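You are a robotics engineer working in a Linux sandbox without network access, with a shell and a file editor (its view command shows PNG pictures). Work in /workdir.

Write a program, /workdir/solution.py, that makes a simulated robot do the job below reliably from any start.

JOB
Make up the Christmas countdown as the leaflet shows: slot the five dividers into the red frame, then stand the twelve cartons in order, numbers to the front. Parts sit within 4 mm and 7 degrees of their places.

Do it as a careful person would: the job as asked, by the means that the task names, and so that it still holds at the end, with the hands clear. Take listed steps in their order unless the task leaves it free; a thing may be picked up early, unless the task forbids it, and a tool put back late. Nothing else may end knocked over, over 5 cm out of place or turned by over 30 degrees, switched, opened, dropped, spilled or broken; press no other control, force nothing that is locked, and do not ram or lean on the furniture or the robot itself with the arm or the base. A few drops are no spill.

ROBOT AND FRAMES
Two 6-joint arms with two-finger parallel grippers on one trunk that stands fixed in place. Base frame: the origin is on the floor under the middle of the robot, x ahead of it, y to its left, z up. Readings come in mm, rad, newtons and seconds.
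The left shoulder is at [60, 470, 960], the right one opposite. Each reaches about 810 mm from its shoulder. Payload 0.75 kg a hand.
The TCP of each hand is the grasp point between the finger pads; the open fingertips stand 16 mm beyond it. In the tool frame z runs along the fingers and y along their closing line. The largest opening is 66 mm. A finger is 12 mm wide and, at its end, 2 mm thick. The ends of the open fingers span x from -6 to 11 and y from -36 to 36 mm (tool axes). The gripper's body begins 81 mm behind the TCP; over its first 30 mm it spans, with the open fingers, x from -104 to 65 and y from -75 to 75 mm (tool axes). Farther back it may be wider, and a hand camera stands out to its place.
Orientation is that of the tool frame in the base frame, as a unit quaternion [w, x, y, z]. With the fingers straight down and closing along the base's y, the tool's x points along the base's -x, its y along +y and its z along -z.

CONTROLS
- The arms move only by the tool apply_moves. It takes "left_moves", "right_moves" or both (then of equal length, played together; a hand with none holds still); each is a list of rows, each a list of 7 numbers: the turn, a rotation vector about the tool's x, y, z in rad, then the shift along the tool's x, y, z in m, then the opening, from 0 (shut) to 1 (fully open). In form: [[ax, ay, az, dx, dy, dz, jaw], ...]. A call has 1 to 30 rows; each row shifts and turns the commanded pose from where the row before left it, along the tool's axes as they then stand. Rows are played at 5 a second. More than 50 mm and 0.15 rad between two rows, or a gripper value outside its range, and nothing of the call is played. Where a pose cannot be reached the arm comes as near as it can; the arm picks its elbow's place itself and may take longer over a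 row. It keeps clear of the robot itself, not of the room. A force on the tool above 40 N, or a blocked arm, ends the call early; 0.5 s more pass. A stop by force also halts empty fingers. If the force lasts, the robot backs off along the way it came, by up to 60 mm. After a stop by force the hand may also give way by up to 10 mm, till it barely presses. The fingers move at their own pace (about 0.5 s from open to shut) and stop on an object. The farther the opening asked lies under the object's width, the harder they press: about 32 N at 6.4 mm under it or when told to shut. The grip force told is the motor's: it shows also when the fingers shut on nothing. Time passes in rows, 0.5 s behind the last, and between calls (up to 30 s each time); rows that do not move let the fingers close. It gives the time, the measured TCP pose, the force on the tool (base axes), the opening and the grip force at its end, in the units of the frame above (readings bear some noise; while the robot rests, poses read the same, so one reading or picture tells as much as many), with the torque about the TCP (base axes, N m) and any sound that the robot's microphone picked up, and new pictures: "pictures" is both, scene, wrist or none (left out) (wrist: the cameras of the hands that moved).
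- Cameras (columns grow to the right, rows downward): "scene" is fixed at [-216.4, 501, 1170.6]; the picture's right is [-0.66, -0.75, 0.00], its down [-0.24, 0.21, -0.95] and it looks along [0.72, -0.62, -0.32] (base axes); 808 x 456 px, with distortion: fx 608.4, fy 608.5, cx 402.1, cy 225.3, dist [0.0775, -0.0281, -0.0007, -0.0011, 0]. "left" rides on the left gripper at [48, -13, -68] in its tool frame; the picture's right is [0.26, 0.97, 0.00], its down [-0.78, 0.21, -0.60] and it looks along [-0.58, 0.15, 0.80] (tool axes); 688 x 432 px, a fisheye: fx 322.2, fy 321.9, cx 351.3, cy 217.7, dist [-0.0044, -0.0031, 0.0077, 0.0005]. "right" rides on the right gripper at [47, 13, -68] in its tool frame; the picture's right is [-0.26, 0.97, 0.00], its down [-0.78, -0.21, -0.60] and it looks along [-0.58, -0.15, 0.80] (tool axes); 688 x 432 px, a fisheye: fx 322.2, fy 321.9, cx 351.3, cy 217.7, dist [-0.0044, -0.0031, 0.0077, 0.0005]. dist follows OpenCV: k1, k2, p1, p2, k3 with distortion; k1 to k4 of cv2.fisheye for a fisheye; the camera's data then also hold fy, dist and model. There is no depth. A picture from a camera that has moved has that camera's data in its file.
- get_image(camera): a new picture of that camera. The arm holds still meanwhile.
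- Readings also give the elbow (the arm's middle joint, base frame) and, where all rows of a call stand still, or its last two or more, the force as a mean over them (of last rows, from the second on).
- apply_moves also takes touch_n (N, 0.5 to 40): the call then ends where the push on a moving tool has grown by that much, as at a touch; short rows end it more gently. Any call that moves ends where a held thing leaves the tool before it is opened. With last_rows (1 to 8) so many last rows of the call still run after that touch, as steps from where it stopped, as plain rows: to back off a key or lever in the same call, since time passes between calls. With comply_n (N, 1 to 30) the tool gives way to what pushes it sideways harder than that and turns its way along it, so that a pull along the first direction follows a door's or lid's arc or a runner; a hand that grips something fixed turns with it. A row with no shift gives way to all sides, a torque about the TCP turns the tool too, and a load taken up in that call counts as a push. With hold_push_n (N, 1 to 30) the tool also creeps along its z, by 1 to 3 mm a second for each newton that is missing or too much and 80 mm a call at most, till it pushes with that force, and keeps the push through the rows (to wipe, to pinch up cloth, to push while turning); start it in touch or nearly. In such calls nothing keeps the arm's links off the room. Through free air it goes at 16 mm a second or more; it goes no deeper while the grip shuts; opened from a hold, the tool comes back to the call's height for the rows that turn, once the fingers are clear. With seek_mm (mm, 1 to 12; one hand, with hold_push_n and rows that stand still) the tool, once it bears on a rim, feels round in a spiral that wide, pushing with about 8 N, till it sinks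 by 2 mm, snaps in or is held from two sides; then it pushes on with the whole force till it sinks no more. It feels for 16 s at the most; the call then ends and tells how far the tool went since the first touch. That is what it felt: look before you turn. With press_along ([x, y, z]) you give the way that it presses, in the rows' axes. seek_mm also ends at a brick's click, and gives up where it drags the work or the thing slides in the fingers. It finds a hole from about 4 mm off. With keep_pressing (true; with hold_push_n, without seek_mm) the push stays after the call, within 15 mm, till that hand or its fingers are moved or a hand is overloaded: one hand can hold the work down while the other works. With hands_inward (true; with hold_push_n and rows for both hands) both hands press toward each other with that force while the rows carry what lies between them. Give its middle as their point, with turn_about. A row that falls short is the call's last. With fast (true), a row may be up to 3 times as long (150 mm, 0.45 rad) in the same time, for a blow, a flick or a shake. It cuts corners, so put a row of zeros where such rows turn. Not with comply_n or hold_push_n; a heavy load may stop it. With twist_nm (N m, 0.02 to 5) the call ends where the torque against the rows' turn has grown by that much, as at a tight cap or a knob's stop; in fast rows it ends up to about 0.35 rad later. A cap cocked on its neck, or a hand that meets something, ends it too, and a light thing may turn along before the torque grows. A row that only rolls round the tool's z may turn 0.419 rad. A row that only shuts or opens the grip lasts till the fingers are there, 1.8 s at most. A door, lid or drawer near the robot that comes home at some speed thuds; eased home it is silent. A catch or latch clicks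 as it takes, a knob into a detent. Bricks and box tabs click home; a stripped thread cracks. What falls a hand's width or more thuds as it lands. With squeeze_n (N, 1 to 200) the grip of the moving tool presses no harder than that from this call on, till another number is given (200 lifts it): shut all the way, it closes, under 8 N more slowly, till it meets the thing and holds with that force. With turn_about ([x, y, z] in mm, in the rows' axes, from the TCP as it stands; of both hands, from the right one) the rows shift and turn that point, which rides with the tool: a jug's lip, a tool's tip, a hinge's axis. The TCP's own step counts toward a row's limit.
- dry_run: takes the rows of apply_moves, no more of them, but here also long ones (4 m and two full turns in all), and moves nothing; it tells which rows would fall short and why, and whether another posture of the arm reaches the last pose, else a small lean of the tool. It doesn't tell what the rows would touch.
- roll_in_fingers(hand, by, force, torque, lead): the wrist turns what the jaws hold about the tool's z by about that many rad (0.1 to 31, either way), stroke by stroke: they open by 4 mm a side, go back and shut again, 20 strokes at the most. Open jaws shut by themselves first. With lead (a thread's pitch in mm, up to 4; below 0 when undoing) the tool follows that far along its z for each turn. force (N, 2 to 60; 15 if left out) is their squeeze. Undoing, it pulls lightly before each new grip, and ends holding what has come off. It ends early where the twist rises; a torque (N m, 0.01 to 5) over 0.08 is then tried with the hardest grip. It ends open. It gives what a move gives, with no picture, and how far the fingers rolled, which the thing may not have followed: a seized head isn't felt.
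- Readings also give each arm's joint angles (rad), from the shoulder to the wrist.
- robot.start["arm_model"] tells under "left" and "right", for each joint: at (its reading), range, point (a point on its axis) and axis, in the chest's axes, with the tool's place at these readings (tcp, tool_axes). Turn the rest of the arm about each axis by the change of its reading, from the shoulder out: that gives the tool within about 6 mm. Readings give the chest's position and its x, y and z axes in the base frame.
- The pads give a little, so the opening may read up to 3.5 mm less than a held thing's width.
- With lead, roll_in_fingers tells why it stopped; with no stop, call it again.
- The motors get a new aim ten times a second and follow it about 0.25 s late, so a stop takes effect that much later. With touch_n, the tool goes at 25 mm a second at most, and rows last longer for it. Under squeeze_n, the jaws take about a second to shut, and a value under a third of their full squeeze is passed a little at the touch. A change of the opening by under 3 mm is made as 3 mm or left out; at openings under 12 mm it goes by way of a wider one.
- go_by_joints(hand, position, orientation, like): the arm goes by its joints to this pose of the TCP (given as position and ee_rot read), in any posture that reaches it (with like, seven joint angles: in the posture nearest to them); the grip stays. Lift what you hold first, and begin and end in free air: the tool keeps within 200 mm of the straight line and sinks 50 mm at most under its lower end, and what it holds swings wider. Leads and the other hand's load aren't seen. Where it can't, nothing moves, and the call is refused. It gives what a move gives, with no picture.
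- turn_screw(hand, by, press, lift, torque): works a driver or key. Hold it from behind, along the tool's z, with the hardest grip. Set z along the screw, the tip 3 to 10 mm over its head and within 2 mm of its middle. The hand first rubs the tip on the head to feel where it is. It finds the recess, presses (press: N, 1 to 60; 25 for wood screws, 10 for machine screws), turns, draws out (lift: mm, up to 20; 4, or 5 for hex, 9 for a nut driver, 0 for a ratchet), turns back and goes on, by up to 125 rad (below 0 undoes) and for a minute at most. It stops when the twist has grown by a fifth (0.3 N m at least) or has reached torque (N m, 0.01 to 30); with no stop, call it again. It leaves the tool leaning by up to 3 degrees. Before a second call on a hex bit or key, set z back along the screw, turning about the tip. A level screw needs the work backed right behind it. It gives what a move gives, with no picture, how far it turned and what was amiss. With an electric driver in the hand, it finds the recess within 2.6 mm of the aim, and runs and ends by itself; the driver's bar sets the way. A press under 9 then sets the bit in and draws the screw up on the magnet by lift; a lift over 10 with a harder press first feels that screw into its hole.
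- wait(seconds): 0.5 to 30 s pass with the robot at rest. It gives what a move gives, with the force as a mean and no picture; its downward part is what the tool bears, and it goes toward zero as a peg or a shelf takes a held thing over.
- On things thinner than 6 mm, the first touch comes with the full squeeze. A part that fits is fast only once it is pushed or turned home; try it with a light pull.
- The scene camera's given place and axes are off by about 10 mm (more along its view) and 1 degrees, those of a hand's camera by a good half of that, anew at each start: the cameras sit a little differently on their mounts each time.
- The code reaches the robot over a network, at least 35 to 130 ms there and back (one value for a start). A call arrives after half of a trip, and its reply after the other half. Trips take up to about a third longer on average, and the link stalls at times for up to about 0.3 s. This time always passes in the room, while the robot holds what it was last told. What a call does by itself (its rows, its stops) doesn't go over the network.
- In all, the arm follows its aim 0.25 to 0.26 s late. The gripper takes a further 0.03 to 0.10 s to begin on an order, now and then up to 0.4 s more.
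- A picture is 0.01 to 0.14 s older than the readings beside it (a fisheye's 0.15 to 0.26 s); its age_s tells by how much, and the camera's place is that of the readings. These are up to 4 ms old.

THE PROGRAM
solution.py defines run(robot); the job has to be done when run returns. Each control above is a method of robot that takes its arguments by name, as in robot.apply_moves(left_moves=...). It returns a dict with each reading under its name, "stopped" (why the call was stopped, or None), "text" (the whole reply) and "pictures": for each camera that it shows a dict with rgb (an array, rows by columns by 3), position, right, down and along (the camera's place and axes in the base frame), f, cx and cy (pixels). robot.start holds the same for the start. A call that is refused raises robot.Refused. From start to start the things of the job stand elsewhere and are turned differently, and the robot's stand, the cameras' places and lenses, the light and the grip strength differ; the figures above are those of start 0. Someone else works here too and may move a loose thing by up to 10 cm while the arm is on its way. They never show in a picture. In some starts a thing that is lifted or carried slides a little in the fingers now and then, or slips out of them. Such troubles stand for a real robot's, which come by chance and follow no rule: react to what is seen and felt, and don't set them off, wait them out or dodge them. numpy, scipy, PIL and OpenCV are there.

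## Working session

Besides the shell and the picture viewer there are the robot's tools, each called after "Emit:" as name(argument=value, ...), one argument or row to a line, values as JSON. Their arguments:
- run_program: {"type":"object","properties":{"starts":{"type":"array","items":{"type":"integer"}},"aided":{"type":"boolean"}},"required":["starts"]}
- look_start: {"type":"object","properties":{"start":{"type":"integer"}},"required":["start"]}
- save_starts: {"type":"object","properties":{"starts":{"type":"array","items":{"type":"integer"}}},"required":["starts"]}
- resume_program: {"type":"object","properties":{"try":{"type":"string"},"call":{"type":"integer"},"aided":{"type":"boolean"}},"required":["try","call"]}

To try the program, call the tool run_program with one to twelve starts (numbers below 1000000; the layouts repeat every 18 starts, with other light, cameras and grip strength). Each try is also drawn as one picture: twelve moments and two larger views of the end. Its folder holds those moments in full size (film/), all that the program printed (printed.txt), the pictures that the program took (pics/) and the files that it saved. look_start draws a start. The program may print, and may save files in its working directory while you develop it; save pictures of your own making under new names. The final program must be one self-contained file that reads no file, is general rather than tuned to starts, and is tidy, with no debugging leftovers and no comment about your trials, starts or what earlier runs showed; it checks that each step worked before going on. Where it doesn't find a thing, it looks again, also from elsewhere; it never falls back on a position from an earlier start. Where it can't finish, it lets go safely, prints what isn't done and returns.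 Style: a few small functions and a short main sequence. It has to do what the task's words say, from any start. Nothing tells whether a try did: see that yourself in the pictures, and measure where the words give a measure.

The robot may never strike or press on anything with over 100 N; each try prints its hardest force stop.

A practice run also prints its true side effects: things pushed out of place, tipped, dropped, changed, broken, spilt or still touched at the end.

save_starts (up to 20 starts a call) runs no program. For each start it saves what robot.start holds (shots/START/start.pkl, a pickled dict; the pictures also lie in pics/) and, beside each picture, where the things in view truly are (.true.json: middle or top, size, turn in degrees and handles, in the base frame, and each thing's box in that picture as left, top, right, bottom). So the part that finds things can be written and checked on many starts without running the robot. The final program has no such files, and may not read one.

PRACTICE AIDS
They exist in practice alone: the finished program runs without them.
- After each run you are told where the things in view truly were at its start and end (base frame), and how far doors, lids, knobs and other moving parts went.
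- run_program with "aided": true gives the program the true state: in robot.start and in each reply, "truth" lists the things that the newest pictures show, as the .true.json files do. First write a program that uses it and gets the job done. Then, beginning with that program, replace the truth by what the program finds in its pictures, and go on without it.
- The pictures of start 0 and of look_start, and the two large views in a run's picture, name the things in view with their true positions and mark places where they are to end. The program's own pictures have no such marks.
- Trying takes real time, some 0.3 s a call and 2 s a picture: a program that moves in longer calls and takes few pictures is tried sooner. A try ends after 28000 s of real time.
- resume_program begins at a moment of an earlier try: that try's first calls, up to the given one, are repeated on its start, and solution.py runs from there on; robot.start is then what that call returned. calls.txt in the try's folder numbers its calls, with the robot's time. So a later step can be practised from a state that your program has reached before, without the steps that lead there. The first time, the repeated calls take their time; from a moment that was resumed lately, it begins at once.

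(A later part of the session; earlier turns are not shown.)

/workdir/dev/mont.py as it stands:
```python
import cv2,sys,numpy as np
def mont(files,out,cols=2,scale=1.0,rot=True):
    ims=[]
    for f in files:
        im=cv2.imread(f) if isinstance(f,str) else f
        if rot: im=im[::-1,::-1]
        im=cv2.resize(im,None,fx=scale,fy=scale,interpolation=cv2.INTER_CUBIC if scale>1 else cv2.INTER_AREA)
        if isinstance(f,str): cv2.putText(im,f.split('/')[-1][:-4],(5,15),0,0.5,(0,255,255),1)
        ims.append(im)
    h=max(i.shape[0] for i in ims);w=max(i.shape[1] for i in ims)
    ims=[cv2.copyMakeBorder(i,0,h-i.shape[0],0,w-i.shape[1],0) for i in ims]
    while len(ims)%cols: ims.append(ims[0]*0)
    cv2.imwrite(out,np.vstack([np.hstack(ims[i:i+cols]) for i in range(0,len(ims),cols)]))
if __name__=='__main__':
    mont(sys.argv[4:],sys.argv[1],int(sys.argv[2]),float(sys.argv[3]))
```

```bash
cd /workdir; sed -n 688,742p dev/main.py; cat dev/shim.py; cat dev/show.py; cat dev/replay.py
```

```text
           for shape, places in [(CARTON, (-9, 0, 9)), (LONG, (-21, 21)), (SHORT, (-8, 0, 8, 40))]}
# The heights of a part's foot at which it meets the frame's rim or a notch.
GATES = {CARTON: (RIM,), LONG: (RIM, 15.8), SHORT: (RIM, 15.8)}
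# A way to hold a thing: its cost, the pose taken for the thing, and the pinch.
Hold = collections.namedtuple("Hold", "cost arm place pinch")


class Bench:
    """The two arms and what is known of the things in front of them."""

    def __init__(self, robot):
        self.arms = [Arm(robot, "left"), Arm(robot, "right")]
        self.frame = Thing("frame", FRAME, np.eye(4))
        self.fixed, self.busy, self.held, self.in_hand = [self.frame], None, None, None
        self.parts = [Thing("long divider", LONG, goal=standing(x, 0, FLOOR)) for x in (21, -21)]
        self.parts += [Thing("short divider", SHORT, goal=standing(0, y, FLOOR, 90)) for y in (42, 0, -42)]
        self.parts += [Thing(f"carton {k + 1} ({colour})", CARTON, goal=standing(42 - k // 4 * 42, 63 - k % 4 * 42, FLOOR))
                       for k, colour in enumerate(PAINTS)]

    def others(self, *left_out):
        return [thing for thing in self.fixed + self.parts if thing.place is not None and thing not in left_out]

    def blocks(self, view, *left_out):
        """All that can hide something in a view."""
        return view.fingers + [block for thing in self.others(*left_out)
                               for block in thing.shape.blocks(inv(view.camera) @ thing.place, .3)]

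    def outline(self, arm, joints, opening):
        """Points on the hand and on what it holds."""
        points = carry(arm.tool(joints), hand_shape(opening).points)
        if self.held:
            return np.vstack([points, carry(arm.camera(joints) @ self.in_hand, self.held.shape.points)])
        return points

    def route(self, arm, joints):
        """Stops that lead up, over everything and down to the joints. The other arm makes way first."""
        if self.busy not in (None, arm):
            self.busy.move(self.route(self.busy, self.busy.home))
        self.busy, relief = arm, Relief(self.others(self.held))
        for height in range(110, 300, 20):
            ends = [end if arm.tool(end)[2, 3] > height else arm.reach(raised(arm.tool(end), height - arm.tool(end)[2, 3]))
                    for end in (arm.joints, joints)]
            if min(relief.clearance(self.outline(arm, between, 66)) for between in np.linspace(*ends, 25)) > 12:
                break
        return [stop for last, stop in itertools.pairwise([arm.joints, *ends, joints]) if stop is not last]

    def look(self, arm, path=(), pace=45):
        """Follow a path, take a picture, and correct by it the held thing's pose and the arm."""
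        view = arm.move(path, pace, picture=True)
        if self.held:
            tip = carry(inv(self.in_hand) @ arm.fingers, FINGERTIP)
            doubt = about(tip, np.diag([.08, .03, .03, .5, 2.5, 2.5]) ** 2)
            quality, found, left = fit(view, self.held.shape, self.in_hand, doubt, self.blocks(view, self.held))
            note("in hand", round(quality, 2), DEV["old"], np.degrees(gap(self.in_hand, found)[:3]), gap(self.in_hand, found)[3:], "sd", np.degrees(np.sqrt(np.diag(left))[:3]), np.sqrt(np.diag(left))[3:])  #dev
            if quality < .2:


# ---- development shim
import pickle, time, traceback, sys
np.set_printoptions(precision=2, suppress=True, linewidth=200)
DEV = dict(level=2, see=3, calls=0, views=[], log=[], t=0)
def note(*a, level=1):
    if level <= DEV["level"]:
        if DEV.get("replay"): print("[%d %.0f]" % (DEV["calls"], DEV["t"]), *a)
        else:
            with open("notes.txt", "a") as f: print("[%d %.0f]" % (DEV["calls"], DEV["t"]), *a, file=f)
def record(view, fits):
    best = max(fits, key=lambda f: f.quality); d = DEV.pop("drawn", {}).get(best.quality)
    DEV["old"] = np.array([f.quality for f in fits] + [d[1] if d else 0])
    if d: view.__dict__.setdefault("drawn", []).append(d[0])
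def keep(view):
    view.call = DEV["calls"]; view.__dict__.setdefault("drawn", []); DEV["views"].append(dict(call=view.call, drawn=view.drawn, camera=view.camera))
def robot_frame(bench, place):
    arm = bench.arms[0]; T = arm.shoulder @ inv(step(arm.errors[:6]) @ arm.base) @ place
    return T[:3, 3].round(1), round(float(np.degrees(np.arctan2(T[1, 0], T[0, 0]))), 1)
class Recorder:
    def __init__(s, robot): s.robot = robot; s.start = robot.start; s.Refused = robot.Refused; s.save("start", {}, robot.start)
    def save(s, name, kw, r):
        d = dict(r); DEV["t"] = r.get("time", DEV["t"])
        if d.get("pictures"): d["pictures"] = {k: {a: b for a, b in p.items() if a != "rgb"} for k, p in d["pictures"].items()}
        if r.get("truth"): DEV["truth"] = r["truth"]
        DEV["log"].append((name, kw, d))
    def __getattr__(s, name):
        def call(**kw):
            r = getattr(s.robot, name)(**kw); DEV["calls"] += 1; s.save(name, kw, r); return r
        return call
_run = run
def run(robot):
    t0 = time.time(); c0 = time.process_time()
    try: _run(Recorder(robot))
    except Exception: traceback.print_exc(file=sys.stdout)
    print("real", round(time.time() - t0), "cpu", round(time.process_time() - c0), "calls", DEV["calls"], "sim", DEV["t"])
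    if not DEV.get("replay"):
        pickle.dump(dict(log=DEV["log"], fits=DEV.get("fits"), views=[{k: v for k, v in d.items() if k not in ("image", "clear")} for d in DEV["views"]]), open("log.pkl", "wb"))
import sys,pickle,glob,cv2,numpy as np
from mont import mont
import functools
@functools.cache
def load(rundir): return pickle.load(open(rundir+'/log.pkl','rb'))
@functools.cache
def files(rundir):
    fs=sorted(glob.glob(f'{rundir}/pics/*.png'),key=lambda f:int(f.split('/')[-1].split('_')[0])); fs=[f for f in fs if not f.split('/')[-1].startswith('000_')]
    return dict(zip([i for i,(n,k,r) in enumerate(load(rundir)['log']) if i and r.get('pictures')],fs))
def folder(n):
    a=str(n).split('_'); return glob.glob(f'/workdir/runs/{int(a[0]):03d}_*'+('start'+a[1] if len(a)>1 else ''))[0]
def overlay(rundir,v,s=1.0,draw=True):
    f=files(rundir)[v['call']]
    im=cv2.resize(cv2.imread(f),None,fx=s,fy=s,interpolation=cv2.INTER_CUBIC)
    for px,met in (v.get('drawn',[]) if draw else []):
        for u,m in zip(px,met): cv2.circle(im,(int(round(((u[0]+.5)*s-.5)*8)),int(round(((u[1]+.5)*s-.5)*8))),5,(0,255,0) if m>.5 else (255,0,255),-1,cv2.LINE_AA,3)
    im=im[::-1,::-1].copy(); cv2.putText(im,str(v['call'])+' '+f.split('/')[-1][:-4],(5,15),0,.5,(0,255,255)); return im
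if __name__=='__main__':
    run=folder(sys.argv[1])
    L=pickle.load(open(run+'/log.pkl','rb')); V={v['call']:v for v in L['views']}
    cols,s=int(sys.argv[2]),float(sys.argv[3]); raw='raw' in sys.argv
    calls=[int(a) for a in sys.argv[4:] if a!='raw']
    mont([overlay(run,V.get(c,dict(call=c)),s,not raw) for c in calls],'/workdir/dev/a.png',cols,1,False)
import sys,glob,cv2,numpy as np,pickle,importlib.util
import show
class Replay:
    Refused=Exception
    def __init__(s,n,exact=False):
        s.dir=show.folder(n); s.log=show.load(s.dir)['log']; s.i=0; s.start=s.log[0][2]; s.exact=exact
    def get(s):
        r=dict(s.log[s.i][2])
        if r.get('pictures'): r['pictures']={k:dict(p,rgb=cv2.imread(show.files(s.dir)[s.i])[:,:,::-1]) for k,p in r['pictures'].items()}
        return r
    def go_by_joints(s,**k): s.i+=1; return s.get()
    def apply_moves(s,**k):
        if s.exact: s.i+=1; return s.get()
        if k.get('pictures'):
            s.i+=1
            while not s.log[s.i][2].get('pictures'): s.i+=1
            s.mod.DEV['calls']=s.i-1
            return s.get()
        return s.log[max(s.i,2)][2]
def module():
    spec=importlib.util.spec_from_file_location('sol','/workdir/solution.py');m=importlib.util.module_from_spec(spec);spec.loader.exec_module(m);m.DEV['replay']=True;return m
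if __name__=='__main__':
    m=module();m.DEV['level']=1;r=Replay(sys.argv[1],'exact' in sys.argv);r.mod=m;m.run(r)
    calls=[int(a) for a in sys.argv[2:] if a.isdigit()]
    if calls:
        V={v['call']:v for v in m.DEV['views']}
        show.mont([show.overlay(r.dir,V[c],1.35) for c in calls],'/workdir/dev/a.png',2,1,False)
```

```bash
cd /workdir; ls runs; ls runs/009_start2 | head -30
```

```text
002_start2
003_start9
004_start9
005_start9
006_start9
007_start0
008_start13
008_start2
008_start3
008_start6
009_start0
009_start2
009_start9
010_start9
011_start9
012_start9
013_start9
calls.txt
film
film.png
log.pkl
notes.txt
pics
printed.txt
solution.py
```

```bash
cd /workdir; grep -v "move\|steer" runs/009_start2/notes.txt | tail -150 | cut -c1-220; cat runs/009_start2/printed.txt | tail -20
```

```text
[89 238] in hand 0.33 [0.33 0.28 0.26 0.81] [-0.88  0.44 -0.2 ] [-0.39 -0.39 -0.63] sd [1.78 0.27 0.36] [0.21 1.73 1.25]
[89 238] frame left 1 0.61 [0.61 0.65] [ 0.14 -0.39  0.1 ] [-1.83  1.03 -1.52] sd [0.8  0.91 0.86] [0.16 0.09 0.13]
[90 240] in hand 0.39 [0.38 0.39 0.38 0.87] [ 0.2  -0.    0.05] [ 0.04  1.69 -0.1 ] sd [1.68 0.26 0.34] [0.19 1.15 1.21]
[90 240] frame left 1 0.47 [0.47 0.49] [-0.03 -0.04  0.01] [-0.14  0.24 -0.18] sd [0.4 0.4 0.4] [0.12 0.09 0.1 ]
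[94 245] gate 29 lowest 24.8 [-0.13  0.68 21.97] [ 0.15  0.09 -0.06]
[102 256] gate 15.8 lowest 8.3 [2.7  1.27 5.8 ] [ 0.51 -0.18  0.15]
[103 257] down 3.0001402498116434 lowest 5.7 [-1.91 -0.88  3.09] [-0.41  0.58 -0.17]
[104 258] in hand 0.28 [0.28 0.28 0.26 0.66] [ 1.05 -0.48  0.2 ] [0.08 0.45 0.55] sd [1.81 0.36 0.39] [0.21 1.69 1.29]
[104 258] frame left 1 0.57 [0.56 0.56 0.57 0.59] [-0.1   0.03 -0.1 ] [ 1.01 -1.53 -0.64] sd [0.48 0.51 0.5 ] [0.07 0.12 0.09]
[104 258] down 3.0001402498116434 lowest 4.9 [-0.94  0.77  2.42] [0.52 0.14 0.18]
[107 262] frame left 1 0.63 [0.63 0.69] [ 0.1  -0.07  0.16] [ 0.04 -0.62 -0.88] sd [0.63 0.65 0.57] [0.16 0.09 0.15]
[107 262] see short divider 0.38 [-0.14  1.75  0.13] [-0.85 -0.12  0.53]
[107 262] RESULT short divider 0.38 [-0.85 -0.12  0.53] [-0.14  1.75  0.13]
[107 262] plan short divider right lean 35 along -8 cost 3 (2 + 2) direct 3 to [0. 0. 3.] twist 180
[110 276] frame right 1 0 [0 0] [0. 0. 0.] [-0.  0.  0.] sd [1.   0.98 0.9 ] [1.   0.98 0.9 ]
[110 276] frame right 9 0 [0 0] [0. 0. 0.] [-0.  0.  0.] sd [3.01 2.94 2.69] [3.01 2.94 2.69]
[110 276] see short divider 0.41 [ 0.08  0.53 -0.09] [-1.04  0.59  0.41]
[118 287] pinched 1.7 lean 34.8 along -7.6 height 16.8 lateral 0.2
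[120 296] in hand 0.37 [0.37 0.37 0.35 0.69] [-0.31 -1.    0.49] [0.27 1.03 0.55] sd [1.42 0.31 0.39] [0.18 1.01 0.94]
[120 296] frame right 1 0.6 [0.6 0.6] [ 0.03 -0.18  0.09] [-0.71 -0.27 -1.27] sd [0.8  0.84 0.7 ] [0.15 0.12 0.1 ]
[121 297] in hand 0.29 [0.29 0.27 0.29 0.54] [ 0.38  0.26 -0.08] [-0.02  0.42  0.36] sd [1.53 0.34 0.45] [0.18 1.2  1.  ]
[121 297] frame right 1 0.5 [0.5  0.47] [-0.14 -0.1   0.02] [-0.33 -0.37 -0.39] sd [0.44 0.44 0.42] [0.15 0.11 0.05]
[129 308] gate 29 lowest 23.3 [-2.04  0.98 20.88] [-0.56 -0.13 -0.18]
[133 313] gate 15.8 lowest 13.2 [-0.5  -0.09 10.32] [-0.09 -0.24 -0.15]
[134 314] down 3.000000241125157 lowest 3.6 [-1.04  0.86  0.79] [-0.19  0.12 -0.15]
[135 316] in hand 0.37 [0.37 0.37 0.37 0.71] [1.43 0.3  0.03] [0.02 0.98 0.41] sd [1.2  0.33 0.35] [0.2  1.   0.83]
[135 316] frame right 1 0.57 [0.57 0.57 0.57 0.52] [-0.02  0.05  0.07] [ 0.25 -0.35 -0.86] sd [0.51 0.52 0.51] [0.09 0.16 0.06]
[135 316] down 3.000000241125157 lowest 3.1 [-0.09  2.    1.32] [ 1.21  0.34 -0.03]
[138 320] frame right 1 0.62 [0.62 0.64] [ 0.03 -0.05 -0.03] [-0.34 -0.18 -0.78] sd [0.68 0.69 0.6 ] [0.15 0.12 0.15]
[138 320] see short divider 0.36 [ 0.   -1.99  0.26] [0.24 0.02 0.21]
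[138 320] RESULT short divider 0.36 [0.24 0.02 0.21] [ 0.   -1.99  0.26]
[138 320] plan short divider right lean 15 along 0 cost 0 (0 + 0) direct 0 to [  0. -42.   3.] twist 0
[139 326] frame right 1 0 [0 0] [0. 0. 0.] [ 0. -0.  0.] sd [0.97 0.9  0.89] [0.97 0.9  0.89]
[139 326] frame right 9 0 [0 0] [0. 0. 0.] [ 0. -0.  0.] sd [2.92 2.71 2.66] [2.92 2.71 2.66]
[139 326] see short divider 0.38 [-0.04 -0.07 -0.54] [-1.92 -0.99  0.15]
[142 330] pinched 1.7 lean 15.6 along -1.9 height 15.1 lateral -0.8
[144 337] in hand 0.25 [0.25 0.25 0.24 0.63] [ 0.51  0.04 -0.36] [ 0.18 -0.48 -0.06] sd [2.66 0.31 0.41] [0.2  2.37 1.58]
[144 337] frame right 1 0.64 [0.64 0.64] [ 0.03 -0.03  0.03] [-0.08 -0.75 -0.65] sd [0.72 0.73 0.65] [0.14 0.07 0.11]
[145 339] in hand 0.25 [0.24 0.25 0.25 0.63] [-0.04 -0.02  0.02] [ 0.1  -0.36  0.53] sd [2.63 0.32 0.4 ] [0.2  1.72 1.55]
[145 339] frame right 1 0.51 [0.51 0.57] [-0.02  0.01  0.08] [-0.1  -0.23 -0.17] sd [0.46 0.46 0.43] [0.18 0.08 0.1 ]
[150 346] gate 29 lowest 21.8 [-0.82  1.31 19.43] [ 0.63 -0.35 -0.1 ]
[160 358] gate 15.8 lowest 12.0 [-0.48  0.26  9.79] [ 0.73  0.68 -0.13]
[161 360] down 2.999999852414714 lowest 5.0 [-0.4   0.49  2.3 ] [ 0.27  0.11 -0.05]
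[162 361] in hand 0.37 [0.37 0.37 0.36 0.83] [ 2.8   0.35 -0.19] [-0.01  4.01  0.39] sd [2.63 0.29 0.39] [0.19 1.14 1.44]
[162 361] frame right 1 0.6 [0.6  0.6  0.6  0.58] [-0.05  0.06  0.06] [0.32 0.3  1.04] sd [0.47 0.46 0.44] [0.1  0.11 0.09]
[162 361] down 2.999999852414714 lowest 2.6 [0.05 2.68 2.42] [ 2.78  0.42 -0.1 ]
[165 366] frame right 1 0.62 [0.62 0.61] [-0.08  0.02  0.05] [0.38 0.32 0.31] sd [0.65 0.66 0.58] [0.12 0.08 0.14]
[165 366] see short divider 0.35 [ 0.06 -0.81  0.18] [-0.35  0.07 -0.  ]
[165 366] RESULT short divider 0.35 [-0.35  0.07 -0.  ] [ 0.06 -0.81  0.18]
[165 366] plan carton 1 (red) right lean 25 along 0 cost 0 (0 + 0) direct 0 to [42. 63.  3.] twist 0
[166 372] frame right 1 0 [0 0] [0. 0. 0.] [ 0.  0. -0.] sd [1.06 0.91 0.92] [1.06 0.91 0.92]
[166 372] frame right 9 0 [0 0] [0. 0. 0.] [ 0.  0. -0.] sd [3.18 2.72 2.76] [3.18 2.72 2.76]
[166 372] see carton 1 (red) 0.63 [-0.41  0.17 -0.11] [-1.52  0.36  0.01]
[169 376] pinched 1.7 lean 24.9 along -0.6 height 48.8 lateral 0.1
[172 387] in hand 0.6 [0.6  0.6  0.6  0.64] [ 0.18  0.06 -0.13] [-0.06  0.25 -0.1 ] sd [0.26 0.19 0.27] [0.14 0.18 0.29]
[172 387] frame right 1 0.49 [0.49 0.49 0.49 0.52] [-0.07 -0.05 -0.03] [-0.49  0.48  0.57] sd [0.83 0.81 0.66] [0.18 0.21 0.35]
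[173 390] in hand 0.6 [0.6  0.59 0.59 0.62] [ 0.38 -0.19 -0.15] [ 0.02  0.03 -0.25] sd [0.25 0.19 0.27] [0.12 0.17 0.3 ]
[173 390] frame right 1 0.52 [0.51 0.52 0.51 0.52] [ 0.01 -0.04  0.01] [-0.09  0.15  0.46] sd [0.63 0.62 0.58] [0.14 0.15 0.23]
[180 399] gate 29 lowest 23.3 [ 0.59  0.15 20.34] [-0.12 -0.02  0.09]
[181 401] down 3.0000011088311958 lowest 6.1 [-0.4  -0.28  3.22] [-0.19  0.22  0.02]
[182 402] in hand 0.38 [0.37 0.36 0.38 0.41] [-0.29  0.26 -0.14] [-0.17 -0.01  0.13] sd [0.54 0.28 0.31] [0.19 0.53 0.33]
[182 402] frame right 1 0.6 [0.6  0.57] [-0.02 -0.05  0.08] [-0.12  0.18  0.5 ] sd [0.5  0.49 0.48] [0.1  0.11 0.16]
[182 402] down 3.0000011088311958 lowest 5.7 [-0.41 -0.33  2.86] [-0.32  0.29 -0.07]
[185 407] frame right 1 0.55 [0.55 0.52] [ 0.04  0.01 -0.02] [ 0.09 -0.27  0.13] sd [0.54 0.54 0.48] [0.12 0.14 0.21]
[185 407] see carton 1 (red) 0.47 [-0.07 -0.04 -0.17] [-0.1  -0.11  0.34]
[185 407] RESULT carton 1 (red) 0.47 [-0.1  -0.11  0.34] [-0.07 -0.04 -0.17]
[185 407] plan carton 2 (cream) right lean 25 along 0 cost 0 (0 + 0) direct 0 to [42. 21.  3.] twist 180
[186 410] frame right 1 0.22 [0.2  0.22 0.21 0.57] [-0.06  0.09  0.03] [0.35 0.08 0.61] sd [0.78 0.75 0.68] [0.61 0.16 0.59]
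[186 410] frame right 9 0.25 [0.18 0.25 0.18 0.4 ] [-0.17  0.06 -0.01] [-0.39  0.4   0.25] sd [2.34 2.26 2.04] [1.46 0.4  1.58]
[186 410] see carton 2 (cream) 0.65 [ 0.24  0.14 -0.15] [-0.34 -1.16  0.69]
[191 417] pinched 1.7 lean 25.3 along -0.1 height 53.2 lateral -0.9
[193 421] in hand 0.68 [0.68 0.71] [ 0.22 -0.09 -0.41] [0.09 0.63 0.23] sd [0.22 0.19 0.24] [0.12 0.17 0.26]
[193 421] frame right 1 0.65 [0.65 0.66] [ 0.01 -0.1   0.01] [-0.2  -0.18  0.36] sd [0.78 0.77 0.64] [0.13 0.22 0.27]
[194 424] in hand 0.64 [0.64 0.65] [ 0.14 -0.04 -0.13] [-0.04  0.01 -0.16] sd [0.22 0.2  0.25] [0.13 0.17 0.25]
[194 424] frame right 1 0.27 [0.27 0.36] [-0.07 -0.04  0.12] [0.08 0.73 0.06] sd [0.59 0.59 0.54] [0.2  0.25 0.29]
[194 424] frame right 9 0.55 [0.53 0.55 0.55 0.63] [ 0.23 -0.13  0.3 ] [ 0.91  1.46 -0.1 ] sd [1.77 1.78 1.63] [0.15 0.22 0.28]
[197 428] gate 29 lowest 20.7 [ 2.48  2.96 18.07] [ 0.81 -0.41 -0.  ]
[198 430] down 3.0000000479095092 lowest 4.7 [-0.15  0.47  1.78] [ 0.07 -0.1  -0.41]
[199 431] in hand 0.5 [0.5  0.47 0.49 0.55] [-0.14 -0.09  0.36] [0.53 0.32 0.51] sd [0.46 0.27 0.29] [0.17 0.5  0.3 ]
[199 431] frame right 1 0.57 [0.56 0.56 0.57 0.51] [-0.04  0.07 -0.06] [-0.84 -0.41  0.71] sd [0.6  0.58 0.58] [0.06 0.17 0.15]
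[199 431] down 3.0000000479095092 lowest 4.1 [-1.08  0.33  1.2 ] [-0.24 -0.    0.08]
[202 436] frame right 1 0.61 [0.61 0.61] [-0.01 -0.   -0.  ] [0.3  0.08 0.6 ] sd [0.64 0.64 0.53] [0.09 0.15 0.18]
[202 436] see carton 2 (cream) 0.55 [ 0.06 -0.24  0.02] [-0.93 -0.12  1.99]
[202 436] RESULT carton 2 (cream) 0.55 [-0.93 -0.12  1.99] [ 0.06 -0.24  0.02]
[202 436] plan carton 3 (green) right lean 15 along 0 cost 0 (0 + 0) direct 0 to [ 42. -21.   3.] twist 0
[203 443] frame right 1 0 [0 0] [0. 0. 0.] [0. 0. 0.] sd [1.8  1.52 1.35] [1.8  1.52 1.35]
[203 443] frame right 9 0 [0 0] [0. 0. 0.] [0. 0. 0.] sd [5.41 4.56 4.05] [5.41 4.56 4.05]
[203 443] see carton 3 (green) 0.66 [-0.14  0.43 -0.53] [-0.55  1.07  0.56]
[207 448] pinched 1.7 lean 15.4 along -1.1 height 50.0 lateral 0.4
[210 458] in hand 0.57 [0.56 0.56 0.57 0.62] [ 0.44  0.13 -0.11] [-0.09 -0.38  0.41] sd [0.24 0.21 0.27] [0.15 0.17 0.38]
[210 458] frame right 1 0.53 [0.52 0.53 0.53 0.57] [ 0.02 -0.06 -0.02] [ 0.43 -0.09 -0.07] sd [1.07 1.08 0.79] [0.1  0.23 0.25]
[211 460] in hand 0.54 [0.54 0.52 0.53 0.58] [ 0.19 -0.15 -0.07] [0.18 0.33 0.3 ] sd [0.24 0.2  0.31] [0.15 0.16 0.39]
[211 460] frame right 1 0.64 [0.64 0.73] [ 0.01 -0.09  0.01] [ 0.33 -0.08  0.24] sd [0.63 0.64 0.59] [0.1  0.24 0.19]
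[221 473] gate 29 lowest 23.1 [ 0.84  1.44 20.28] [-0.21 -0.26 -0.29]
[222 475] down 3.000011793170014 lowest 2.5 [ 0.27  0.85 -0.33] [ 0.28 -0.22 -0.06]
[223 476] in hand 0.42 [0.4  0.42 0.42 0.49] [-0.33  0.27 -0.1 ] [-0.19 -0.01  0.23] sd [0.85 0.28 0.33] [0.2  0.66 0.42]
[223 476] frame right 1 0.68 [0.68 0.76] [ 0.   -0.01  0.04] [ 0.04  0.25 -0.22] sd [0.52 0.53 0.51] [0.08 0.22 0.15]
[223 476] down 3.000011793170014 lowest 3.3 [-0.03  0.87  0.3 ] [-0.05  0.02 -0.18]
[226 480] frame right 1 0.62 [0.62 0.62] [-0.02 -0.04  0.03] [ 0.28 -0.22  0.14] sd [0.59 0.59 0.53] [0.06 0.17 0.14]
[226 480] see carton 3 (green) 0.47 [ 0.02  0.17 -0.44] [-0.36  0.58  0.45]
[226 480] RESULT carton 3 (green) 0.47 [-0.36  0.58  0.45] [ 0.02  0.17 -0.44]
[226 480] plan carton 4 (pink) left lean 15 along 0 cost 20 (0 + 0) direct 1404 to [-110.   60.    0.] twist 0
[228 492] frame left 1 0.52 [0.52 0.56] [-0.02 -0.05  0.04] [ 0.32  0.05 -0.17] sd [1.08 0.85 0.98] [0.17 0.46 0.34]
[228 492] see carton 4 (pink) 0.71 [-0.21  0.16  0.17] [-0.09  0.66  0.79]
[233 499] pinched 1.7 lean 14.8 along 0.5 height 48.9 lateral 0.0
[235 504] in hand 0.64 [0.64 0.69] [-0.07 -0.46  0.33] [ 0.45 -0.29 -0.22] sd [0.23 0.2  0.26] [0.14 0.16 0.32]
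[235 504] frame left 1 0.51 [0.5  0.51 0.51 0.6 ] [-0.04 -0.06  0.01] [-0.53 -0.24 -0.32] sd [0.88 0.9  0.77] [0.19 0.13 0.35]
[236 509] down 0.0001905457940587496 lowest 1.9 [0.42 1.01 1.98] [ 0.16 -0.09 -0.06]
[237 510] in hand 0.66 [0.66 0.72] [ 0.12  0.22 -0.19] [-0.15  0.07 -0.07] sd [0.24 0.2  0.25] [0.14 0.17 0.31]
[237 510] frame left 1 0.7 [0.7  0.76] [ 0.01  0.03 -0.  ] [ 0.01 -0.67  0.02] sd [0.71 0.71 0.72] [0.2  0.12 0.36]
[237 510] down 0.0001905457940587496 lowest 1.2 [0.42 1.29 1.29] [ 0.23  0.17 -0.38]
[240 514] frame left 1 0.54 [0.54 0.59] [ 0.03 -0.1   0.03] [-0.18  0.02 -0.07] sd [0.63 0.62 0.62] [0.14 0.13 0.3 ]
[240 514] see carton 4 (pink) 0.69 [-0.41  0.08 -0.2 ] [0.21 1.28 2.18]
[240 514] RESULT carton 4 (pink) 0.69 [0.21 1.28 2.18] [-0.41  0.08 -0.2 ]
[240 514] plan carton 4 (pink) right lean 15 along 0 cost 0 (0 + 0) direct 0 to [ 42. -63.   3.] twist 0
[242 525] frame right 1 0.46 [0.45 0.46 0.46 0.55] [-0.64 -0.05  0.04] [ 0.39 -1.16 -3.43] sd [1.32 1.35 1.08] [0.14 0.39 0.64]
[242 525] see carton 4 (pink) 0.66 [-0.49  0.39 -0.36] [0.17 0.24 0.92]
[246 531] pinched 1.7 lean 15.3 along -0.1 height 47.7 lateral 0.0
[248 536] in hand 0.64 [0.64 0.7 ] [-0.06  0.29 -0.05] [-0.12  0.69  0.16] sd [0.23 0.18 0.25] [0.13 0.15 0.34]
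[248 536] frame right 1 0.55 [0.54 0.55 0.55 0.54] [0.12 0.19 0.1 ] [0.28 0.69 0.08] sd [1.21 1.17 0.82] [0.19 0.16 0.34]
[249 538] in hand 0.56 [0.55 0.56 0.56 0.62] [ 0.01 -0.15  0.19] [ 0.12 -0.12 -0.2 ] sd [0.25 0.2  0.27] [0.15 0.18 0.38]
[249 538] frame right 1 0.58 [0.58 0.57 0.57 0.59] [0.12 0.16 0.04] [-0.53  0.17  0.89] sd [0.71 0.7  0.63] [0.15 0.13 0.23]
[259 551] gate 29 lowest 29.5 [ 2.53  2.05 26.82] [-0.17 -0.79 -0.02]
[260 553] down 2.9999483279900936 lowest 27.7 [ 7.34  4.85 25.55] [ 0.9  -1.98  0.22]
[261 554] in hand 0.56 [0.55 0.56 0.55 0.64] [-1.64  2.84 -0.63] [-2.67 -1.31  0.62] sd [0.56 0.21 0.31] [0.16 0.37 0.43]
[261 554] frame right 1 0.43 [0.43 0.47] [0.   0.05 0.09] [-0.88  1.1  -0.37] sd [0.44 0.45 0.4 ] [0.16 0.14 0.22]
[261 554] down 2.9999483279900936 lowest 29.7 [ 5.37  4.57 27.09] [-0.66  0.71 -0.36]
[262 556] STOPPED time: 556.4
left_position: [298.7, 471.8, 1031.9]
left_ee_rot: [0.003, -0.002, 1.0, 0.0]
left_wrist_force: [1.8, 0.8, -0.6]
left_mean force: [1.63, 0.05, -0.2]
left_moment: [-0.01, -0.02, -0.02]
left_width: 66.1
left_grasp_force: 0.0
left_joint angles: [-0.007, -0.396, 0.0, 2.061, 0.0, 1.471, -0.003]
left_elbow: [-0.9, 470.0, 1259.9]
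right_position: [508.6, -129.7, 834.2]
right_ee_rot: [0.102, 0.693, 0.71, -0.075]
right_wrist_force: [17.2, 15.5, 0.5]
right_mean force: [12.9, 11.95, 1.26]
right_moment: [-0.22, 0.19, 0.03]
right_width: 16.0
right_grasp_force: 0.3
right_joint angles: [0.724, 1.051, 0.0, 0.62, -0.213, 1.607, 2.276]
right_elbow: [277.0, -277.9, 1058.1]
right hand out of reach, approached as far as the arm can: row 1 (row 1: the arm is stretched; short by 0.0 mm and 0.052 rad)
right joints allow a turn about the tool's z of: [0.698, -5.236]
chest position: [-0.0, 0.1, 959.9]
chest axes: [[1.0, 0.0, 0.0], [0.0, 1.0, 0.0], [0.0, 0.0, 1.0]]
Traceback (most recent call last):
  File "solution.py", line 1025, in run
    try: _run(Recorder(robot))
         ~~~~^^^^^^^^^^^^^^^^^
  File "solution.py", line 990, in run
    bench.put(end)
    ~~~~~~~~~^^^^^
  File "solution.py", line 963, in put
    arm.grip(16)
    ~~~~~~~~^^^^
  File "solution.py", line 621, in grip
    self.play([self.command] * 3, **options)
    ~~~~~~~~~^^^^^^^^^^^^^^^^^^^^^^^^^^^^^^^
  File "solution.py", line 600, in play
    raise Interrupted(reply["stopped"] or "a pose was out of reach")
<run_path>.Interrupted: a pose was out of reach
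real 570 cpu 30 calls 262 sim 556.4
```

```bash
cd /workdir/dev; ls; for f in x1.py x2.py x3.py t19.py t20.py; do echo "== $f"; cat $f; done; cat ../runs/011_start9/calls.txt | head -8 | cut -c1-300
```

```text
a.png
b.png
ba.py
ba2.py
ba3.py
ba_T.pkl
bafit.py
build.py
cam.py
crop.py
ed.py
err9.pkl
fing.pkl
fing.py
fits.pkl
left.png
m0.png
m1.png
m2.png
main.py
mont.py
replay.py
right.png
shape.pkl
shim.py
show.py
t1.py
t10.py
t11.py
t12.py
t13.py
t14.py
t15.py
t16.py
t17.py
t18.py
t19.py
t2.py
t20.py
t21.py
t22.py
t23.py
t24.py
t3.py
t4.py
t5.py
t6.py
t7.py
t8.py
t9.py
x1.py
x2.py
x3.py
xlib.py
== x1.py
def run(robot):
    arm = Arm(robot, "left")
    q = np.array([-.5, 1.0, .65, -.6, 1.15, 1.3])
    arm.move([q])
    def go(tag, *changes):
        cmds = [arm.command]
        for c in changes: cmds.append(cmds[-1] + np.array(c) / 1000)
        arm.play(cmds + cmds[-1:])
        DEV["log"][-1][2]["tag"] = tag
    for name, d in [("roll", (0, 0, 0, 0, 0, 1.)), ("all", (.3, .3, .3, .7, .7, .7)), ("waist", (.4, 0, 0, 0, 0, 0)), ("pitch", (0, 0, 0, 0, 1., 0)), ("shoulder", (0, .6, 0, 0, 0, 0)), ("elbow", (0, 0, 1., 0, 0, 0))]:
        go("back", *[(-15, -20, -20, -15, -15, -15)] * 2); go("load", *[(15, 20, 20, 15, 15, 15)] * 2)
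        for k in range(16): go(name, d)
    for k in range(6):
        for j in range(6):
            go("big%d" % j, np.eye(6)[j] * 30 * (-1) ** k)
== x2.py
def run(robot):
    arm = Arm(robot, "left")
    q = np.array([-.5, 1.0, .65, -.6, 1.15, 1.3])
    arm.move([q])
    def go(tag, d, n=1):
        T = forward(arm.command); cmds = [arm.command]
        for k in range(n):
            R = pose(np.array(d[:3]) / 1000); T = T.copy(); T[:3, :3] = R[:3, :3] @ T[:3, :3]; T[:3, 3] += d[3:]; cmds.append(backward(T))
        arm.play(cmds + cmds[-1:])
        DEV["log"][-1][2]["tag"] = tag
    for name, d in [("x", (0, 0, 0, .2, 0, 0)), ("y", (0, 0, 0, 0, .2, 0)), ("z", (0, 0, 0, 0, 0, -.2)), ("rx", (1, 0, 0, 0, 0, 0)), ("ry", (0, 1, 0, 0, 0, 0)), ("rz", (0, 0, 1, 0, 0, 0))]:
        d = np.array(d, float)
        go("back", -15 * d, 4); go("load", 15 * d, 3)
        for k in range(24 if name[0] != "r" else 34): go(name, d)
    for k in range(12): go("zero", np.zeros(6))
== x3.py
def run(robot):
    arm = Arm(robot, "left")
    q = np.array([-.5, 1.0, .65, -.6, 1.15, 1.3])
    arm.move([q])
    def go(tag, d, n=1):
        T = forward(arm.command); cmds = [arm.command]
        for k in range(n):
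            R = pose(np.array(d[:3]) / 1000); T = T.copy(); T[:3, :3] = R[:3, :3] @ T[:3, :3]; T[:3, 3] += d[3:]; cmds.append(backward(T))
        H = arm.shoulder @ T; arm.command = cmds[-1]; arm.read(robot.go_by_joints(hand="left", position=H[:3, 3].tolist(), orientation=np.roll(Rotation.from_matrix(H[:3, :3]).as_quat(), 1).tolist(), like=DEV["log"][-1][2]["left_joint angles"]))
        DEV["log"][-1][2]["tag"] = tag
    for name, d in [("x", (0, 0, 0, .2, 0, 0)), ("y", (0, 0, 0, 0, .2, 0)), ("z", (0, 0, 0, 0, 0, -.2)), ("rx", (1, 0, 0, 0, 0, 0)), ("ry", (0, 1, 0, 0, 0, 0)), ("rz", (0, 0, 1, 0, 0, 0))]:
        d = np.array(d, float)
        go("back", -15 * d, 4); go("load", 15 * d, 3)
        for k in range(16): go(name, d)
    for k in range(12): go("zero", np.zeros(6))
== t19.py
import replay,show,numpy as np,sys
from scipy.spatial.transform import Rotation
from numpy.linalg import inv
m=replay.module(); np.set_printoptions(precision=1,suppress=True,linewidth=220)
L=show.load(show.folder(sys.argv[1]))['log']; side=sys.argv[2]; a,b=int(sys.argv[3]),int(sys.argv[4])
sh=m.pose(shift=np.add(L[0][2]['chest position'],(60,470*(1 if side=='left' else -1),0)))
sg=np.array([-1,1,1,-1,1,-1]) if side=='left' else np.ones(6)
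cmd=None
for i,(n,k,r) in enumerate(L):
    T=inv(sh)@m.pose(Rotation.from_quat(np.roll(r[side+'_ee_rot'],-1)).as_rotvec(),r[side+'_position'])
    if n=='go_by_joints' and k['hand']==side: cmd=inv(sh)@m.pose(Rotation.from_quat(np.roll(k['orientation'],-1)).as_rotvec(),k['position'])
    for row in k.get(side+'_moves',[]): cmd=cmd@m.step(np.array(row[:6])*(1,1,1,1000,1000,1000))
    if a<=i<=b:
        q=np.array(r[side+'_joint angles'])[[0,1,3,4,5,6]]*sg
        if i==a: print(r[side+'_ee_rot'],r[side+'_position'],r[side+'_joint angles'],r[side+'_elbow'],r['chest position']); print(r['text'])
        else: print(i,'dq',1000*(q-q0),'dcmd',1000*(m.backward(cmd)-c0),'lag',1000*(q-m.backward(cmd)),'derived-read',1000*(m.backward(T)-q))
        q0=q; c0=m.backward(cmd)
== t20.py
import replay,show,numpy as np,sys
from scipy.spatial.transform import Rotation
from numpy.linalg import inv
m=replay.module(); np.set_printoptions(precision=1,suppress=True,linewidth=220)
L=show.load(show.folder(sys.argv[1]))['log']; side=sys.argv[2]; a,b=int(sys.argv[3]),int(sys.argv[4])
sh=m.pose(shift=np.add(L[0][2]['chest position'],(60,470*(1 if side=='left' else -1),0)))
sg=np.array([-1,1,1,-1,1,-1]) if side=='left' else np.ones(6)
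cmd=None
for i,(n,k,r) in enumerate(L):
    T=inv(sh)@m.pose(Rotation.from_quat(np.roll(r[side+'_ee_rot'],-1)).as_rotvec(),r[side+'_position'])
    if n=='go_by_joints' and k['hand']==side: cmd=inv(sh)@m.pose(Rotation.from_quat(np.roll(k['orientation'],-1)).as_rotvec(),k['position'])
    for row in k.get(side+'_moves',[]): cmd=cmd@m.step(np.array(row[:6])*(1,1,1,1000,1000,1000))
    if a<=i<=b:
        q=np.array(r[side+'_joint angles'])[[0,1,3,4,5,6]]*sg
        if i==a: pass
        else: print(i,r.get('tag'),'dq',(1000*(q-q0)).round().astype(int),'lag',(1000*(q-m.backward(cmd))).round().astype(int),'dp',np.array(r[side+'_position'])-p0)
        q0=q; p0=r[side+'_position']; c0=m.backward(cmd)
1 1.5 s go_by_joints
2 6.5 s apply_moves
3 7.7 s apply_moves
4 8.9 s apply_moves
5 9.8 s apply_moves
6 10.8 s apply_moves
7 11.8 s apply_moves
8 12.8 s apply_moves
```

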